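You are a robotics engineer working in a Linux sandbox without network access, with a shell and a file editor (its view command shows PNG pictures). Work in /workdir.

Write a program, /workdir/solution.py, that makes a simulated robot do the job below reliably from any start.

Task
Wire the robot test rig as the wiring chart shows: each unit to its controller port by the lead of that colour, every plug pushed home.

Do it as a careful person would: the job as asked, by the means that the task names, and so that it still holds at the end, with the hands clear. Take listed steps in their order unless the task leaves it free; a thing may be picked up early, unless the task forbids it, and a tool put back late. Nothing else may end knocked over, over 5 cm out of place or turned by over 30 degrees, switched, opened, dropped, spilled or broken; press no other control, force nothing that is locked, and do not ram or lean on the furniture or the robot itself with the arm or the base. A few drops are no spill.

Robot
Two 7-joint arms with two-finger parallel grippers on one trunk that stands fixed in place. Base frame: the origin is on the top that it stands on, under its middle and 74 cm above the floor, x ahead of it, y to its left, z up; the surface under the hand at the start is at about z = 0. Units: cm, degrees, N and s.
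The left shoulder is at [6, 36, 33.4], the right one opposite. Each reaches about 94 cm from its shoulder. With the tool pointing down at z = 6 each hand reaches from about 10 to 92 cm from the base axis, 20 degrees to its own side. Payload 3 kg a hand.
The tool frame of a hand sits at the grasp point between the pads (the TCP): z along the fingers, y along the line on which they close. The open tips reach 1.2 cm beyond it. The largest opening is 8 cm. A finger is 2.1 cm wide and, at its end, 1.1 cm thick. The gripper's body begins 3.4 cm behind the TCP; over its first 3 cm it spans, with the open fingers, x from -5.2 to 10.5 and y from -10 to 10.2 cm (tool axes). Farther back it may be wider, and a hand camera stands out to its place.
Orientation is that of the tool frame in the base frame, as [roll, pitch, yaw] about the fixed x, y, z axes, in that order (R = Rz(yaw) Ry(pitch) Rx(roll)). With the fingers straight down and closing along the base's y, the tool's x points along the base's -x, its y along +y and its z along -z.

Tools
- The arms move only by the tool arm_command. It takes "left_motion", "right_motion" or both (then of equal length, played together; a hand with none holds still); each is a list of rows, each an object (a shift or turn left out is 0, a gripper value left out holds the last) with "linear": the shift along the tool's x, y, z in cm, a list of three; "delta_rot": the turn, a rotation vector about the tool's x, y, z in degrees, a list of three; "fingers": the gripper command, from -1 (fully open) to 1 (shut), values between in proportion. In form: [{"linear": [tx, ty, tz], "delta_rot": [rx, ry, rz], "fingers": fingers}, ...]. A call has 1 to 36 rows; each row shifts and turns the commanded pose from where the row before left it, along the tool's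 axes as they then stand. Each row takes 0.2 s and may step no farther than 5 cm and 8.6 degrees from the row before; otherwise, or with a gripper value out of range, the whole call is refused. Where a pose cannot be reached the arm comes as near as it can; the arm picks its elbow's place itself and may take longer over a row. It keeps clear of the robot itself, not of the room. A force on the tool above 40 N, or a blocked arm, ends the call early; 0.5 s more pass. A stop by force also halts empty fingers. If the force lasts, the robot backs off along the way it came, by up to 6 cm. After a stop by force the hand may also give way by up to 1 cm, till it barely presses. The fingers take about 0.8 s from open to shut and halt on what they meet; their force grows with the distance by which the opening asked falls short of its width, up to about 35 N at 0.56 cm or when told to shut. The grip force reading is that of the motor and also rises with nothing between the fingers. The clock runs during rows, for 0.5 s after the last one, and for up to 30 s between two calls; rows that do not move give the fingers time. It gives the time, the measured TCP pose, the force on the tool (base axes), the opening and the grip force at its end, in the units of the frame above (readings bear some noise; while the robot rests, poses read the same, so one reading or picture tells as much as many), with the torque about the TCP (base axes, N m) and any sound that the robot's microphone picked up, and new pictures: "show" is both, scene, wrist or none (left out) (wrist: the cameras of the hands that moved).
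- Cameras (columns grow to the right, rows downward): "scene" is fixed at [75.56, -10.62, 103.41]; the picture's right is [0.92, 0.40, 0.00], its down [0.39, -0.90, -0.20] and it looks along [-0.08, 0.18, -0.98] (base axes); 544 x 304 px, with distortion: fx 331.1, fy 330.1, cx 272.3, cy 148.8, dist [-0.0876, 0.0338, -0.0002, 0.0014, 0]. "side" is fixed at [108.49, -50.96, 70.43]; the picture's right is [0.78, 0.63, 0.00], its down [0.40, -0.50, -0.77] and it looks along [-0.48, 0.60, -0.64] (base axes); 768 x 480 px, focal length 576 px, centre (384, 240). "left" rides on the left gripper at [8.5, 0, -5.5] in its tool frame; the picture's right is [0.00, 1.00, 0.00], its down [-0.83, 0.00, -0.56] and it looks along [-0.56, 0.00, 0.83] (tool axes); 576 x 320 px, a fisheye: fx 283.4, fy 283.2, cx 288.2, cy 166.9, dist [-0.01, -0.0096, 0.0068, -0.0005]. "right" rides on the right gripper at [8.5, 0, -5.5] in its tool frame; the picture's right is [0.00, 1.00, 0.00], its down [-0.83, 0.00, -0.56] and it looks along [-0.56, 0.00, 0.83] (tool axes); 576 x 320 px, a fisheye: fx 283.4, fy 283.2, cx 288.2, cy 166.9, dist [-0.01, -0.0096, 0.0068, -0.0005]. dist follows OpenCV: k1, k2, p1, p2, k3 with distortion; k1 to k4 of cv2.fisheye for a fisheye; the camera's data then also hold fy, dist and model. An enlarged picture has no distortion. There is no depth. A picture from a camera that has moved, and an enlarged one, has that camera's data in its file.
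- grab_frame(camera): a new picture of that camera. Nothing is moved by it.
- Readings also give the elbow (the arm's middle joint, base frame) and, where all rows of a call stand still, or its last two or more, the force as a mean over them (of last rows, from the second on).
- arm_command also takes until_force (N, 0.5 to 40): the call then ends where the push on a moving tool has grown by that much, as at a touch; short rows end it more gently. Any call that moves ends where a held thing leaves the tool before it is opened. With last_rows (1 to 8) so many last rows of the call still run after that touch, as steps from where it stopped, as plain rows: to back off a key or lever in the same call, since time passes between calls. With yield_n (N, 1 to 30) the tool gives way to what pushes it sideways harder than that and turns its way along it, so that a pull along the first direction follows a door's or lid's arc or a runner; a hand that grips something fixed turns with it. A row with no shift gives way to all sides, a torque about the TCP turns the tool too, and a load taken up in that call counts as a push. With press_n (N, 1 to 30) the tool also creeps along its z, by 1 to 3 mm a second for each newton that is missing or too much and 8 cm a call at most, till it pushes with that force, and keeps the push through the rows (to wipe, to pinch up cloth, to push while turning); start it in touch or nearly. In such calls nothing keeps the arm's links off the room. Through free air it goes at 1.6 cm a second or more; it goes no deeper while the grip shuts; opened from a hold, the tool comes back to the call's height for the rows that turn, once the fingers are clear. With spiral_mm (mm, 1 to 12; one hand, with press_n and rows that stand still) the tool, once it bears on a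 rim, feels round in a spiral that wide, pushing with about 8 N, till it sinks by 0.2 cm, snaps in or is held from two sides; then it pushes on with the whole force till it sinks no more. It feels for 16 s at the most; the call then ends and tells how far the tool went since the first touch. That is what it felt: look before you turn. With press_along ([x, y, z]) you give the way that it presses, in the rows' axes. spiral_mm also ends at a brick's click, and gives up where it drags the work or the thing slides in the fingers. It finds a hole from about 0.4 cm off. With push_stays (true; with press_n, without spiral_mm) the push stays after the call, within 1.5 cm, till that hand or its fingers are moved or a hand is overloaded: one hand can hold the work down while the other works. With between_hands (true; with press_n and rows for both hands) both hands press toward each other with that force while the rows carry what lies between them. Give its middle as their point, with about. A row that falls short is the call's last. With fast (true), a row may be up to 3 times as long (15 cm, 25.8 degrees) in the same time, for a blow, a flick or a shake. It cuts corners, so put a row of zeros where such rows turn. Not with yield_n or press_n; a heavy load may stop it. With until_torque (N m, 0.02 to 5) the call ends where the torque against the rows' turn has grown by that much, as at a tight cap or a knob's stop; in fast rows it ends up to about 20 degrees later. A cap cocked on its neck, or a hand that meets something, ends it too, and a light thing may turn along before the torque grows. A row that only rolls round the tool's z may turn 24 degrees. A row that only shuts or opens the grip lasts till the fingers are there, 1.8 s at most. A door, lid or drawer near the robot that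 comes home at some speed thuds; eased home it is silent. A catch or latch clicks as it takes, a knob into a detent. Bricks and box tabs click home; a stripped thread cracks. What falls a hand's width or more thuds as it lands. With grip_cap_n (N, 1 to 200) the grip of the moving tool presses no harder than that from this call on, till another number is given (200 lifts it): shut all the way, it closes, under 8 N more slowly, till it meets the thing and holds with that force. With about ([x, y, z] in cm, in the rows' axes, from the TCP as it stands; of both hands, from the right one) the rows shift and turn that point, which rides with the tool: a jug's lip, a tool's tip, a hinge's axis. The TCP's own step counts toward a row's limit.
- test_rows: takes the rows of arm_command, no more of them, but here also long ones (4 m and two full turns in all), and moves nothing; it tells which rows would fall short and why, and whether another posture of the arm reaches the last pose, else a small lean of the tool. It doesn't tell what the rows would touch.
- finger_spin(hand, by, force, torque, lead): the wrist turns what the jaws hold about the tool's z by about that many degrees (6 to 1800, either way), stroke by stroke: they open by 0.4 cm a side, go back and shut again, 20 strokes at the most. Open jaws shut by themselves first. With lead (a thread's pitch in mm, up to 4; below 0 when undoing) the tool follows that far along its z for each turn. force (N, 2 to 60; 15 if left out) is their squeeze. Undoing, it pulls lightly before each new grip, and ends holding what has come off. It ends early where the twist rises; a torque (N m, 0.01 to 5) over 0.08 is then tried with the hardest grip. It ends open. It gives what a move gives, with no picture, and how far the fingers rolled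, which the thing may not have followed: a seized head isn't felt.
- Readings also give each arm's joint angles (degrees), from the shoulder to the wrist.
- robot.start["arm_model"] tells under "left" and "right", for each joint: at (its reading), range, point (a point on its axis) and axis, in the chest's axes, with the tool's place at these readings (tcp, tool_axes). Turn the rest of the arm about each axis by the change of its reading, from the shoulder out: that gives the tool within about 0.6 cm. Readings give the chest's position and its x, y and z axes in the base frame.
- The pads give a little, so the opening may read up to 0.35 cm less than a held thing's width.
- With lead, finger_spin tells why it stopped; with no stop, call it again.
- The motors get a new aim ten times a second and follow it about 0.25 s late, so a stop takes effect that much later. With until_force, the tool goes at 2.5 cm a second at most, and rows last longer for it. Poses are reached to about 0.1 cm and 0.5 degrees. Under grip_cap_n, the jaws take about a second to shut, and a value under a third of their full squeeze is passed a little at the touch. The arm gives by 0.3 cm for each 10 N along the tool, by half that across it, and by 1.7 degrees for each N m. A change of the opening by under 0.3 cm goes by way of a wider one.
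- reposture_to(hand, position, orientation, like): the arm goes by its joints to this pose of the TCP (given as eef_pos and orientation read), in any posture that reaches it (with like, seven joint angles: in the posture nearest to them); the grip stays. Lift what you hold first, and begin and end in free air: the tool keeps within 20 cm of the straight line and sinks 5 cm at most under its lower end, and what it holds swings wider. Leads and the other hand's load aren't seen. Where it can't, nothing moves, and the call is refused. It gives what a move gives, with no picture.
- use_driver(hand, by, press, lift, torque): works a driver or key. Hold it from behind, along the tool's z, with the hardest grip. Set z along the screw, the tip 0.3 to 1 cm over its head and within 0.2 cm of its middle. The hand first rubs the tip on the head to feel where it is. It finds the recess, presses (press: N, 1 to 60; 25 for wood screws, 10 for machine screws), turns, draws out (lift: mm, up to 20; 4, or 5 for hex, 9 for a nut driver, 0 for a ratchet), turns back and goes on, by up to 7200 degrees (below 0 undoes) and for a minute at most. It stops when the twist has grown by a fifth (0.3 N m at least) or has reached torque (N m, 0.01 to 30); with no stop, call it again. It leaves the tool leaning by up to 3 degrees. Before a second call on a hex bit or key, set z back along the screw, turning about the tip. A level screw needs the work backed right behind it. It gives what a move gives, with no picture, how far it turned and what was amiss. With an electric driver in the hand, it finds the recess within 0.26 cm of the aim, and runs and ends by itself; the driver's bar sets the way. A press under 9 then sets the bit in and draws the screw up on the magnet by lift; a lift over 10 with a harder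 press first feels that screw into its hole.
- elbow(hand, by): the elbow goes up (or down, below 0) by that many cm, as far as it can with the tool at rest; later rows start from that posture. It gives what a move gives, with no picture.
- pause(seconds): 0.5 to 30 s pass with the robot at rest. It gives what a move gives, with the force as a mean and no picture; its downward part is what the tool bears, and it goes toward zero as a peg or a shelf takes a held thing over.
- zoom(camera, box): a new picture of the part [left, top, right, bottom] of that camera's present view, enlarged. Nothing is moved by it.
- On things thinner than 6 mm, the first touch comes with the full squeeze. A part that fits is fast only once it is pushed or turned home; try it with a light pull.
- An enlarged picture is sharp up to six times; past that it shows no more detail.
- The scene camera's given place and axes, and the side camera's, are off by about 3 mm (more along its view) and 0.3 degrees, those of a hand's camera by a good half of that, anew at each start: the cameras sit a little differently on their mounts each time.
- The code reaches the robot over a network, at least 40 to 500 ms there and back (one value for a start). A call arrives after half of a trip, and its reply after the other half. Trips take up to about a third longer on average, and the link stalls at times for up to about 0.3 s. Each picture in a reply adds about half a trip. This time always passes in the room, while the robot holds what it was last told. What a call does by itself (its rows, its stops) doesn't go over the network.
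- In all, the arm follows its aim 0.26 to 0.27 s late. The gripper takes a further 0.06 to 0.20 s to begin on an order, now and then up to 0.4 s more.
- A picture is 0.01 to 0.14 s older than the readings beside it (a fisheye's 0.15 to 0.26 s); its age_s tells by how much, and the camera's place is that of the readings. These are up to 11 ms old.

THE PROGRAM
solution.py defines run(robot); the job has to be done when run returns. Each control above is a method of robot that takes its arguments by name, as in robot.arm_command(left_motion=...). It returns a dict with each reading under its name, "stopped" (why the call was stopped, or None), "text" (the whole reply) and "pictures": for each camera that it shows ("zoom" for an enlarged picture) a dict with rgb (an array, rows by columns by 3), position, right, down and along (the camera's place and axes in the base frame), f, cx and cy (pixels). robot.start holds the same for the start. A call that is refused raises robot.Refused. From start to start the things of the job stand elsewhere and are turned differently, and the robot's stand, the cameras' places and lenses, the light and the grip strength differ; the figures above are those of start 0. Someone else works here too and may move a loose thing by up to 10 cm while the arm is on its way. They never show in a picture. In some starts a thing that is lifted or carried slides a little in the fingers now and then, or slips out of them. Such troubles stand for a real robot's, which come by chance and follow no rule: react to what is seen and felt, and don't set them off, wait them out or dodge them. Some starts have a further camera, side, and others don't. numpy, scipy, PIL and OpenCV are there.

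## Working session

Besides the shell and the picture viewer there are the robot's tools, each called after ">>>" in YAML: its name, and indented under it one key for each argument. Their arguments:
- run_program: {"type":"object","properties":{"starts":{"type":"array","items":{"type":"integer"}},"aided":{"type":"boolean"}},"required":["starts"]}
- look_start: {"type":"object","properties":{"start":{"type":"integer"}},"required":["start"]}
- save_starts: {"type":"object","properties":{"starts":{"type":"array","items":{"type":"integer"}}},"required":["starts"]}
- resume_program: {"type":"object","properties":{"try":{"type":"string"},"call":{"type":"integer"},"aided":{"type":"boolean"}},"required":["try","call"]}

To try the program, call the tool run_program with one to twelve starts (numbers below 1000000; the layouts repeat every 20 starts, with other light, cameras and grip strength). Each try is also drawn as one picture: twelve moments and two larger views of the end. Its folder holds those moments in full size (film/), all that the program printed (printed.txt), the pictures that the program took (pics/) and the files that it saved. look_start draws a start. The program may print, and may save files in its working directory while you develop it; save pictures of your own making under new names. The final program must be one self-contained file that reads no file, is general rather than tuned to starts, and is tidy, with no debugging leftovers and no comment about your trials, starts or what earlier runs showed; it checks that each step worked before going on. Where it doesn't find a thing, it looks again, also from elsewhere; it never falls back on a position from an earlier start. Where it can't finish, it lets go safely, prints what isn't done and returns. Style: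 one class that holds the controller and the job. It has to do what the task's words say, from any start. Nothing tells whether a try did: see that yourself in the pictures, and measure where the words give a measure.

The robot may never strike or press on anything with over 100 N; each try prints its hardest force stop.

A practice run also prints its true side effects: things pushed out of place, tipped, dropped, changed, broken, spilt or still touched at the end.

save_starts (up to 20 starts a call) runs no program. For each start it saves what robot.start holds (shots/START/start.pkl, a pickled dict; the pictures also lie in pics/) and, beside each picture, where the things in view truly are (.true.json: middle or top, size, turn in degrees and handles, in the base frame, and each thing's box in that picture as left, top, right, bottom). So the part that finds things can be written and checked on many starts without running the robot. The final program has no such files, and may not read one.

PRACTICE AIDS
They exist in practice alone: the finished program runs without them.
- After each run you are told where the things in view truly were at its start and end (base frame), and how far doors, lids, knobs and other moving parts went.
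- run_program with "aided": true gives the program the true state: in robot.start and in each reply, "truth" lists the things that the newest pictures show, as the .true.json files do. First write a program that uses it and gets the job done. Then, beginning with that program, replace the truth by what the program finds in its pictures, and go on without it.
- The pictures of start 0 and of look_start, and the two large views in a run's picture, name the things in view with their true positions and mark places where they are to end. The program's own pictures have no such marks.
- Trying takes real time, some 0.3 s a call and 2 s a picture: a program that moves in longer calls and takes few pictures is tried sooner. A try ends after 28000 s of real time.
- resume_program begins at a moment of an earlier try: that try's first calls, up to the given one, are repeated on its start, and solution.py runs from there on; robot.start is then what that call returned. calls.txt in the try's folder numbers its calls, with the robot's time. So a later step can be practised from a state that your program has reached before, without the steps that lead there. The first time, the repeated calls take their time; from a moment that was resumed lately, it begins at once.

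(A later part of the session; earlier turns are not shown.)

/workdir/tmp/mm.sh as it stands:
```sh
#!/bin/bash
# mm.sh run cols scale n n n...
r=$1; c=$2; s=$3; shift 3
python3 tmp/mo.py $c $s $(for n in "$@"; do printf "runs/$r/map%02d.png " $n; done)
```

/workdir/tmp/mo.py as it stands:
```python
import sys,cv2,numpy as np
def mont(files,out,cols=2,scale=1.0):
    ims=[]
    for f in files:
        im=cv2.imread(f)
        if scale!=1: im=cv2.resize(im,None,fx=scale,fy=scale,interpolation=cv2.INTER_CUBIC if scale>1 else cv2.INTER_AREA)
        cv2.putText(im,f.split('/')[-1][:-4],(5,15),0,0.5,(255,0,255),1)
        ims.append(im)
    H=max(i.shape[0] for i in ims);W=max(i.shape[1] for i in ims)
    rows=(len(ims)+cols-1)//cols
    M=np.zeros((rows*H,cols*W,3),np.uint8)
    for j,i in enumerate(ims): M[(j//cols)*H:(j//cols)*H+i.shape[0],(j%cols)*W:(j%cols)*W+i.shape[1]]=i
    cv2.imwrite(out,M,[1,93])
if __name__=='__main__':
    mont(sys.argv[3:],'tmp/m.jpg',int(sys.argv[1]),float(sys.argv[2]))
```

>>> run_program:
  starts: [3,16,19,2,5]
  aided: true

```text
start 3: the program ran to its end; ended at 1614 s after 535 calls; force stops 0; side effects: none; picture: runs/010_start3/film.png
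truly, at the start (base frame, cm): red lead middle [64.6, 12.2, 0.3]; red plug middle [53.3, 11.0, 0.7], turned 81.0 degrees; red plug middle [54.2, 16.8, 0.7], turned 81.0 degrees; yellow lead middle [71.0, -12.3, 0.3]; yellow plug middle [59.7, -12.4, 0.7], turned 76.0 degrees; yellow plug middle [61.1, -6.8, 0.7], turned 76.0 degrees; blue lead middle [70.5, 28.0, 0.4]; blue plug middle [59.7, 22.4, 0.7], turned 106.0 degrees; blue plug middle [60.1, 27.2, 0.7], turned 117.0 degrees; white lead middle [60.6, 0.3, 0.3]; white plug middle [52.5, -7.9, 0.7], turned 121.0 degrees; white plug middle [49.5, -2.9, 0.7], turned 121.0 degrees; green lead middle [64.4, 34.6, 0.4]; green plug middle [53.6, 34.0, 0.6], turned 76.0 degrees; green plug middle [54.0, 39.7, 0.7], turned 77.0 degrees; purple lead middle [68.0, -24.9, 0.3]
truly, at the end (base frame, cm): red lead middle [56.6, -11.7, 2.3]; red plug middle [47.3, -1.5, 2.9], turned -90.0 degrees; red plug middle [47.3, -23.6, 2.9], turned -91.0 degrees; yellow lead middle [56.4, -6.0, 1.8]; yellow plug middle [47.3, 5.3, 2.8], turned -91.0 degrees; yellow plug middle [47.3, -15.8, 2.8], turned -89.0 degrees; blue lead middle [53.5, 2.2, 2.6]; blue plug middle [47.1, 12.1, 2.8], turned -90.0 degrees; blue plug middle [47.1, -8.0, 2.8], turned -90.0 degrees; white lead middle [57.1, 12.1, 1.3]; white plug middle [47.1, 1.9, 2.8], turned 91.0 degrees; white plug middle [47.1, 22.0, 2.8], turned 90.0 degrees; green lead middle [57.0, 19.1, 1.6]; green plug middle [47.3, 8.7, 2.8], turned 90.0 degrees; green plug middle [47.3, 29.8, 2.8], turned 90.0 degrees; purple lead middle [56.8, 26.0, 1.6]
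plugged 12 maps 31

start 16: the program ran to its end; ended at 1470 s after 503 calls; force stops 0; side effects: none; picture: runs/010_start16/film.png
truly, at the start (base frame, cm): red lead middle [65.2, 15.2, 0.6]; red plug middle [56.9, 21.4, 0.8], turned -117.0 degrees; red plug middle [57.5, 23.1, 0.6], turned -144.0 degrees; yellow lead middle [61.2, -1.1, 0.3]; yellow plug middle [51.8, -7.4, 0.7], turned 109.0 degrees; yellow plug middle [49.9, -2.0, 0.7], turned 109.0 degrees; blue lead middle [63.6, 31.9, 0.3]; blue plug middle [53.4, 27.8, 0.7], turned 105.0 degrees; blue plug middle [51.9, 33.4, 0.7], turned 105.0 degrees; white lead middle [63.9, 9.2, 0.3]; white plug middle [54.1, 3.1, 0.7], turned 109.0 degrees; white plug middle [52.9, 7.5, 0.7], turned 115.0 degrees; green lead middle [75.3, 35.6, 0.2]; green plug middle [64.1, 37.5, 0.7], turned 66.0 degrees; green plug middle [66.5, 42.8, 0.7], turned 66.0 degrees; purple lead middle [70.9, -18.3, 0.3]
truly, at the end (base frame, cm): red lead middle [56.6, -6.9, 2.1]; red plug middle [47.3, -18.6, 2.8], turned 88.0 degrees; red plug middle [47.3, 3.5, 2.8], turned 95.0 degrees; yellow lead middle [57.0, -0.7, 1.5]; yellow plug middle [47.4, -10.8, 2.9], turned 90.0 degrees; yellow plug middle [47.3, 10.3, 2.8], turned 89.0 degrees; blue lead middle [57.1, 6.5, 1.4]; blue plug middle [47.1, -3.0, 2.8], turned 90.0 degrees; blue plug middle [47.1, 17.1, 2.8], turned 90.0 degrees; white lead middle [57.1, 16.8, 1.5]; white plug middle [47.1, 6.9, 2.8], turned 90.0 degrees; white plug middle [47.1, 27.0, 2.8], turned 90.0 degrees; green lead middle [55.0, 23.7, 1.8]; green plug middle [47.3, 13.7, 2.8], turned -89.0 degrees; green plug middle [47.3, 34.7, 2.8], turned -92.0 degrees; purple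 lead middle [56.6, 32.0, 2.1]
plugged 12 maps 29

start 19: the program ran to its end; ended at 1244 s after 457 calls; force stops 0; side effects: none; picture: runs/010_start19/film.png
truly, at the start (base frame, cm): red lead middle [63.6, 26.7, 0.3]; red plug middle [53.2, 22.5, 0.7], turned 98.0 degrees; red plug middle [52.3, 28.2, 0.7], turned 98.0 degrees; yellow lead middle [71.8, -2.8, 0.3]; yellow plug middle [60.5, -2.1, 0.7], turned 72.0 degrees; yellow plug middle [62.3, 3.4, 0.7], turned 72.0 degrees; blue lead middle [69.9, 33.9, 0.3]; blue plug middle [58.5, 32.2, 0.7], turned 86.0 degrees; blue plug middle [59.2, 37.9, 0.7], turned 83.0 degrees; white lead middle [67.8, 17.5, 0.3]; white plug middle [58.5, 10.6, 0.7], turned 112.0 degrees; white plug middle [56.4, 16.0, 0.7], turned 112.0 degrees; green lead middle [60.6, 41.8, 0.3]; green plug middle [49.1, 43.8, 0.7], turned 57.0 degrees; green plug middle [52.2, 48.7, 0.7], turned 57.0 degrees; purple lead middle [62.6, -11.5, 0.3]
truly, at the end (base frame, cm): red lead middle [56.8, -2.5, 1.6]; red plug middle [47.4, -13.6, 2.9], turned 91.0 degrees; red plug middle [47.3, 8.5, 2.8], turned 90.0 degrees; yellow lead middle [56.9, 4.3, 2.1]; yellow plug middle [47.3, 15.3, 2.8], turned -90.0 degrees; yellow plug middle [47.4, -5.8, 2.9], turned -89.0 degrees; blue lead middle [57.1, 12.1, 1.4]; blue plug middle [47.1, 2.0, 2.8], turned 90.0 degrees; blue plug middle [47.2, 22.1, 2.8], turned 90.0 degrees; white lead middle [57.1, 22.0, 1.3]; white plug middle [47.1, 11.9, 2.8], turned 90.0 degrees; white plug middle [47.1, 32.0, 2.8], turned 90.0 degrees; green lead middle [56.9, 29.5, 1.6]; green plug middle [47.3, 18.7, 2.8], turned 90.0 degrees; green plug middle [47.4, 39.8, 2.9],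 turned 90.0 degrees; purple lead middle [56.3, 35.3, 1.6]
plugged 12 maps 24

start 2: the program ran to its end; ended at 1640 s after 553 calls; force stops 0; side effects: none; picture: runs/010_start2/film.png
truly, at the start (base frame, cm): red lead middle [67.1, 9.3, 0.4]; red plug middle [57.0, 4.6, 0.6], turned 101.0 degrees; red plug middle [55.7, 10.2, 0.6], turned 98.0 degrees; yellow lead middle [64.2, -21.1, 0.4]; yellow plug middle [53.4, -17.7, 0.7], turned 57.0 degrees; yellow plug middle [56.6, -12.8, 0.6], turned 57.0 degrees; blue lead middle [72.1, 13.5, 0.4]; blue plug middle [60.7, 15.4, 0.7], turned 69.0 degrees; blue plug middle [63.1, 20.7, 0.7], turned 65.0 degrees; white lead middle [67.9, -3.4, 0.3]; white plug middle [56.8, -6.5, 0.7], turned 91.0 degrees; white plug middle [56.7, -0.7, 0.7], turned 91.0 degrees; green lead middle [77.0, 28.5, 0.1]; green plug middle [66.0, 26.4, 0.7], turned 86.0 degrees; green plug middle [66.3, 32.1, 0.7], turned 86.0 degrees; purple lead middle [72.7, -25.2, 0.3]
truly, at the end (base frame, cm): red lead middle [53.2, -18.3, 1.9]; red plug middle [47.3, -28.6, 2.8], turned 90.0 degrees; red plug middle [47.3, -6.5, 2.8], turned 89.0 degrees; yellow lead middle [57.1, -10.0, 1.5]; yellow plug middle [47.4, -20.7, 2.8], turned 93.0 degrees; yellow plug middle [47.4, 0.2, 2.8], turned 87.0 degrees; blue lead middle [58.0, 8.5, 0.5]; blue plug middle [65.9, 2.6, 0.7], turned -132.0 degrees; blue plug middle [69.1, 8.3, 0.8], turned -70.0 degrees; white lead middle [57.1, 7.0, 1.3]; white plug middle [47.1, -3.1, 2.8], turned 90.0 degrees; white plug middle [47.1, 17.0, 2.8], turned 90.0 degrees; green lead middle [48.9, 14.6, 2.4]; green plug middle [47.3, 3.7, 2.8], turned -90.0 degrees; green plug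 middle [47.3, 24.8, 2.9], turned 91.0 degrees; purple lead middle [72.7, -25.3, 0.3]
plugged 8 maps 33

start 5: the program ran to its end; ended at 881 s after 343 calls; force stops 0; side effects: none; picture: runs/010_start5/film.png
truly, at the start (base frame, cm): red lead middle [60.4, -3.4, 0.5]; red plug middle [49.7, 0.0, 0.7], turned 58.0 degrees; red plug middle [52.9, 5.1, 0.7], turned 54.0 degrees; yellow lead middle [56.5, -22.6, 0.3]; yellow plug middle [45.7, -26.0, 0.7], turned 93.0 degrees; yellow plug middle [45.4, -20.2, 0.7], turned 93.0 degrees; blue lead middle [54.6, 7.7, 0.5]; blue plug middle [43.8, 6.0, 0.7], turned 91.0 degrees; blue plug middle [43.7, 11.8, 0.7], turned 91.0 degrees; white lead middle [57.1, -2.7, 0.4]; white plug middle [49.6, -11.5, 0.6], turned 125.0 degrees; white plug middle [46.4, -6.7, 0.6], turned 125.0 degrees; green lead middle [58.8, 20.8, 0.3]; green plug middle [48.2, 24.8, 0.7], turned 54.0 degrees; green plug middle [51.6, 29.5, 0.7], turned 54.0 degrees; purple lead middle [64.9, -35.6, 0.3]
truly, at the end (base frame, cm): red lead middle [51.8, -22.4, 1.7]; red plug middle [42.3, -33.6, 2.8], turned 90.0 degrees; red plug middle [42.4, -11.5, 2.9], turned 90.0 degrees; yellow lead middle [52.0, -15.4, 1.4]; yellow plug middle [42.3, -25.8, 2.8], turned 90.0 degrees; yellow plug middle [42.3, -4.7, 2.8], turned 89.0 degrees; blue lead middle [52.2, -8.2, 1.5]; blue plug middle [42.1, -18.0, 2.8], turned 91.0 degrees; blue plug middle [42.1, 2.1, 2.8], turned 90.0 degrees; white lead middle [52.2, 2.0, 1.7]; white plug middle [42.1, -8.1, 2.8], turned 91.0 degrees; white plug middle [42.1, 12.0, 2.8], turned 90.0 degrees; green lead middle [51.9, 8.9, 1.3]; green plug middle [42.3, -1.3, 2.8], turned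 90.0 degrees; green plug middle [42.3, 19.8, 2.8], turned 89.0 degrees; purple lead middle [51.8, 16.6, 1.5]
plugged 12 maps 19
```

```bash
cd /workdir && python3 tmp/ev.py runs/010_start{5,19,2} | cut -c1-700
```

```text
runs/010_start5
1 yellow LAY [3 -23 3] [2 -17 2] 2 R 19 [16 -31 2 -31 0]
2 yellow to 1 [11 -13 -83] (R, 17) T snap
3 yellow to 5 [20 -11 -80] (R, 17) T snap
4 green LAY [9 33 -35] [5 28 -35] 2 L 20 [18 3 2 6 0]
5 green to 6 [14 22 -92] (R, 17) T snap
6 green to 10 [22 21 -92] (R, 17) T snap
7 blue LAY [1 8 1] [1 14 0] 10 R 21 [19 7 2 -162 0]
8 blue to 7 [20 -12 111] (L, 17) T snap
9 blue to 2 [27 -8 116] (L, 17) T snap
10 purple LAY [11 -29 -25] [14 -24 -25] 14 R 20 [17 21 2 -1 0]
11 purple to 11 [19 1 104] (L, 17) T snap
12 purple to 8 [26 7 110] (L, 17) T snap
13 red LAY [12 7 -76] [7 3 -58] 4 R 18 [22 -35 2 -138 0]
14 red to 0 [25 -17 -115] (R, 17) T snap
15 red to 3 [28 -19 -115] (R, 17) T held-1.91,-1.09,-0.2 snap
16 white LAY [2 -10 14] [1 -7 23] 1 R 21 [20 20 2 -7 0]
17 white to 9 [20 0 103] (L, 17) T snap
18 white to 4 [27 1 108] (L, 17) T snap
t=882 0 red [ 0.01 0.24 -0.03] 0.56 0.96; 1 yellow [ 0.02 -0.04 0.03] 0.89 0.99; 2 blue [-0.05 0.02 0.04] 0.82 1.0; 3 red [-0.1 -0.06 -0.01] 0.83 0.96; 4 white [ 0. 0. -0.04] 0.93 1.0; 5 yellow [-0.01 -0.01 -0.06] 0.9 0.99; 6 green [-0.11 -0.01 0.05] 0.83 1.0; 7 blue [ 0.05 -0.01 0.04] 0.87 1.0; 8 purple [0.04 0.02 0.05] 0.83 0.93; 9 white [ 0.03 0.02 -0.06] 0.81 1.0; 10 green [-0.07 -0.04 0.07] 0.82 0.99; 11 purple [-0.11 -0.24 -0.03] 0.44 0.95
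runs/010_start19
1 white LAY [11 -6 21] [9 -1 20] 1 L 20 [19 18 2 188 0]
2 white to 9 [22 -1 112] (L, 17) T snap
3 white to 4 [27 2 110] (L, 17) T held-1.24,-1.09,6.3 snap
4 blue LAY [13 23 -0] [11 15 -4] 2 L 22 [20 11 2 152 0]
5 blue to 7 [21 -7 109] (L, 17) T snap
6 blue to 2 [25 -7 102] (L, 17) T snap
7 yellow LAY [14 -12 -18] [13 -18 -17] 6 L 13 [16 -4 2 100 0]
8 yellow LAY [21 -20 113] [17 -17 96] 3 L 18 [17 3 2 241 0]
9 yellow to 5 [15 -13 83] (L, 17) T snap
10 yellow to 1 [20 -12 80] (L, 17) T snap
11 red LAY [5 5 7] [5 11 13] 3 L 19 [19 -2 2 168 0]
12 red to 3 [22 -21 109] (L, 17) T snap
13 red to 0 [28 -18 111] (L, 17) T snap
14 green LAY [1 27 -23] [4 32 -27] 0 L 20 [16 32 2 188 0]
15 green to 10 [20 13 100] (L, 17) T snap
16 green to 6 [25 16 101] (L, 17) T snap
17 purple LAY [3 -28 -12] [5 -22 -13] 7 L 14 [23 32 2 100 0]
18 purple to 11 [26 18 93] F F SHIFT 19 L 13 [27 36 2 35 0]
19 purple LAY [16 28 32] [22 19 64] 11 L 16 [16 24 2 100 0]
20 purple to 11 [21 3 93] (L, 17) T snap
21 purple to 8 [8 25 68] None T SHIFT 24 L 17 [15 40 2 86 0]
22 purple to 8 [4 30 39] F F SHIFT 32 L 12 [14 36 2 92 0]
23 purple to 8 [13 25 58] (L, 17) T snap
t=1244 0 red [0.09 0.24 0.08] 0.6 0.97; 1 yellow [ 0.06 -0.02 -0.08] 0.88 0.97; 2 blue [ 0.18 -0. 0.03] 0.85 1.0; 3 red [ 0.13 -0.02 0.03] 0.83 0.98; 4 white [ 0.16 -0. -0.02] 0.91 1.0; 5 yellow [ 0.13 -0.04 -0.06] 0.9 0.99; 6 green [ 0.08 -0.01 0.01] 0.83 1.0; 7 blue [ 0.14 -0.02 -0.05] 0.85 1.0; 8 purple [ 0.05 -0.03 0.06] 0.8 0.98; 9 white [ 0.08 -0.04 -0.05] 0.84 1.0; 10 green [-0.05 -0.06 0.01] 0.81 1.0; 11 purple [-0.02 -0.24 0.08] 0.36 0.97
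runs/010_start2
1 white LAY [9 -8 0] [9 -2 0] 3 R 20 [17 11 2 -6 0]
2 white to 9 [18 -8 104] (L, 17) T snap
3 white to 4 [20 -4 90] (L, 17) T snap
4 yellow LAY [9 -13 -32] [6 -18 -31] 1 R 21 [16 -32 2 -197 0]
5 yellow to 1 [19 -12 -108] (R, 17) T snap
6 yellow to 5 [25 -15 -107] (R, 17) T snap
7 green LAY [18 24 -3] [18 30 -3] 14 L 12 [21 25 2 70 0]
8 green to 10 [15 12 88] F F SHIFT 14 L 7 [15 1 2 159 0]
9 green to 10 [23 -0 165] (L, 17) T held-1.34,-0.94,-6.2 snap
10 green to 6 [20 13 -161] (R, 17) T snap
11 blue LAY [20 22 -44] [20 21 -64] 6 L 24 [21 12 2 122 0]
12 blue to 7 [23 -4 119] F F SHIFT 9 L 5 [18 -8 2 -21 0]
13 blue LAY [28 -6 156] [23 -10 157] 8 L 13 [16 -16 2 80 0]
14 blue to 2 [20 -3 -116] F F SHIFT 20 L 11 [10 7 2 30 0] !!row 5 (left hand): F changed by as much as was asked
15 blue to 2 [20 -3 -97] F F SHIFT 21 R 12 [11 9 2 -164 0]
16 blue LAY [23 10 -176] [19 0 33] 5 L 17 [22 12 2 -51 0]
17 blue to 7 [27 -6 132] F F SHIFT 10 R 6 [18 -6 2 -25 0]
18 red LAY [8 7 1] [8 2 3] 10 R 28 [17 -29 2 -100 0]
19 red to 0 [19 -14 -84] F F SHIFT 22 R 13 [27 -35 2 12 0]
20 red LAY [22 -20 -67] [15 -38 26] 12 R 18 [16 -30 2 -61 0]
21 red to 0 [15 -12 -85] F F SHIFT 14 R 7 [22 -36 2 14 0]
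22 red to 0 [22 -20 -71] (R, 17) T snap
23 red to 3 [12 -42 94] None T SHIFT 8 R 1 [16 -36 2 26 0]
24 red to 3 [18 -37 160] None T SHIFT 6 R 1 [21 -39 2 -147 0]
25 red to 3 [22 -39 169] None T SHIFT 6 R 1 [17 -35 2 -128 0]
26 red to 3 [19 -35 -180] None T SHIFT 6 R 1 [13 -35 2 -124 0]
27 red to 3 [15 -35 -180] None T SHIFT 6 R 1 [18 -36 2 -136 0]
28 red to 3 [19 -37 -170] None T SHIFT 6 R 1 [13 -39 2 -142 0]
29 red to 3 [15 -39 163] None T SHIFT 6 R 1 [19 -34 2 -128 0]
30 red to 3 [20 -34 -162] (R, 17) T snap
31 blue LAY [27 -6 152] [26 -8 -170] 11 L 12 [17 -12 2 80 0]
32 blue to 2 [21 1 -139] F F SHIFT 13 L 8 [15 6 2 2 0]
t=1640 0 red [-0. 0.24 0.03] 0.72 0.98; 1 yellow [ 0. 0.18 -0.07] 0.76 0.99; 3 red [-0.04 -0.05 0.02] 0.79 0.9; 4 white [-0.01 0.02 -0.02] 0.91 1.0; 5 yellow [ 0.04 -0.16 -0.03] 0.82 0.88; 6 green [ 0.01 -0. 0.05] 0.78 1.0; 9 white [-0.01 -0.04 -0.04] 0.73 0.83; 10 green [-0.07 0.01 -0.01] 0.83 1.0
```

```bash
cd /workdir && python3 tmp/ev.py runs/010_start{3,16} | cut -c1-130; tmp/mm.sh 010_start2 3 0.6 7 8 9 10 11 12 13 14 15 16 17 18 19 20 21 22 23 31
```

```text
runs/010_start3
1 white LAY [5 -15 30] [2 -10 29] 1 L 20 [19 14 2 173 0]
2 white to 9 [18 -5 98] (L, 17) T snap
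3 white to 4 [23 -3 92] (L, 17) T snap
4 yellow LAY [13 -13 -13] [12 -19 -13] 3 R 17 [19 -31 2 -118 0]
5 yellow to 1 [23 -13 -118] F F SHIFT 12 R 8 [13 -14 2 -154 0]
6 yellow LAY [22 -16 -175] [19 -9 -122] 4 R 15 [21 -1 2 -95 0]
7 yellow to 5 [19 -18 103] F F SHIFT 10 R 5 [11 -14 2 -51 0]
8 yellow to 5 [15 -20 120] (L, 17) T snap
9 yellow to 1 [17 -13 104] (L, 17) T snap
10 red LAY [6 9 -8] [7 6 -18] 8 R 29 [17 -29 2 -100 0]
11 red to 0 [23 -13 -103] F F SHIFT 28 R 18 [15 -8 2 -210 0]
12 red LAY [31 -10 169] [27 -10 164] 6 R 17 [16 -34 2 -71 0]
13 red to 0 [18 -16 -111] F F SHIFT 20 R 14 [13 -6 2 -208 0]
14 red to 3 [25 -12 156] F F SHIFT 8 R 5 [20 -18 2 -0 0]
15 red LAY [25 -10 -124] [26 -19 -183] 16 L 27 [14 -17 2 80 0]
16 red to 0 [20 -0 -138] F F SHIFT 21 L 6 [16 -3 2 -7 0]
17 blue LAY [12 19 28] [12 15 16] 8 L 19 [17 5 2 211 0]
18 blue to 7 [16 -12 100] F F SHIFT 10 R 5 [17 -15 2 -22 0]
19 blue to 7 [24 -11 -166] (R, 17) T snap
20 blue to 2 [22 -11 123] (L, 17) T snap
21 green LAY [7 32 -3] [7 27 -3] 1 L 20 [16 32 2 201 0]
22 green to 10 [13 13 90] (L, 17) T snap
23 green to 6 [21 12 84] (L, 17) T snap
24 purple LAY [9 -31 -18] [10 -25 -15] 38 R 21 [26 -25 2 -137 0]
25 purple LAY [10 -13 -49] [17 -6 -57] 10 L 10 [24 28 2 100 0]
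26 purple to 11 [28 12 121] (L, 17) T snap
27 purple to 8 [24 20 81] (L, 17) T snap
28 red LAY [23 -1 -181] [22 -4 172] 11 R 32 [24 -27 2 -100 0]
29 red to 0 [27 -11 -125] (R, 17) T held-1.4,-0.97,-6.2 snap
30 red to 3 [27 -18 -125] (R, 17) T snap
t=1614 0 red [-0.1 0.24 -0.04] 0.45 0.99; 1 yellow [-0. 0.04 0.05] 0.84 1.0; 2 blue [-0.01 0.03 0.02] 0.82 1.0; 3 red [-0.03 -0.04
runs/010_start16
1 yellow LAY [4 -19 18] [2 -14 18] 2 R 18 [15 -30 2 -61 0]
2 yellow to 1 [13 -12 -82] (R, 17) T snap
3 yellow to 5 [19 -11 -78] (R, 17) T snap
4 blue LAY [4 21 15] [6 15 14] 10 L 23 [20 6 2 142 0]
5 blue to 7 [21 -11 125] (L, 17) T held-1.85,-1.2,0.5 snap
6 blue to 2 [25 -11 107] (L, 17) T snap
7 green LAY [19 31 -24] [16 26 -24] 5 L 27 [20 28 2 100 0]
8 green to 10 [22 9 103] (L, 17) T snap
9 green to 6 [24 14 113] (L, 17) T snap
10 red LAY [10 9 -22] [10 12 -48] 6 R 25 [17 -33 2 -96 0]
11 red LAY [18 -15 -87] [18 -25 90] 6 R 19 [20 -35 2 -158 0]
12 red to 0 [26 -18 -114] F F SHIFT 17 R 11 [14 -15 2 -162 0]
13 red to 3 [24 -10 -31] None T SHIFT 4 L 1 [21 -13 2 66 0]
14 red to 3 [20 -14 37] (L, 17) T snap
15 red to 0 [35 -15 467] F T SHIFT 17 L 10 [18 -12 2 -45 0]
16 red to 0 [26 -24 107] None T SHIFT 5 R 1 [22 -20 2 -54 0]
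17 white LAY [6 -9 18] [5 -4 23] 0 L 20 [17 23 2 188 0]
18 white to 9 [18 3 101] (L, 17) T snap
19 white to 4 [26 6 108] (L, 17) T snap
20 red to 0 [22 -22 99] (L, 17) T snap
21 purple LAY [12 -28 -23] [14 -22 -27] 49 R 20 [24 -28 2 33 0]
22 purple LAY [8 -16 -50] [16 -10 -50] 5 L 13 [22 30 2 100 0]
23 purple to 11 [25 16 123] F F SHIFT 14 L 5 [17 25 2 63 0]
24 purple to 11 [15 19 82] F F SHIFT 15 L 10 [22 10 2 247 0]
25 purple to 8 [27 24 -125] F F SHIFT 8 L 5 [19 22 2 39 0]
26 purple LAY [23 25 -158] [24 21 -140] 5 L 16 [21 30 2 109 0]
27 purple to 11 [23 14 120] (L, 17) T snap
28 purple to 8 [26 15 94] (L, 17) T snap
t=1470 0 red [0. 0.24 0.1 ] 0.53 0.99; 1 yellow [-0.04 -0.02 -0.01] 0.89 1.0; 2 blue [0.01 0.01 0.03] 0.85 1.0; 3 red [-0.1 0.02 0
```

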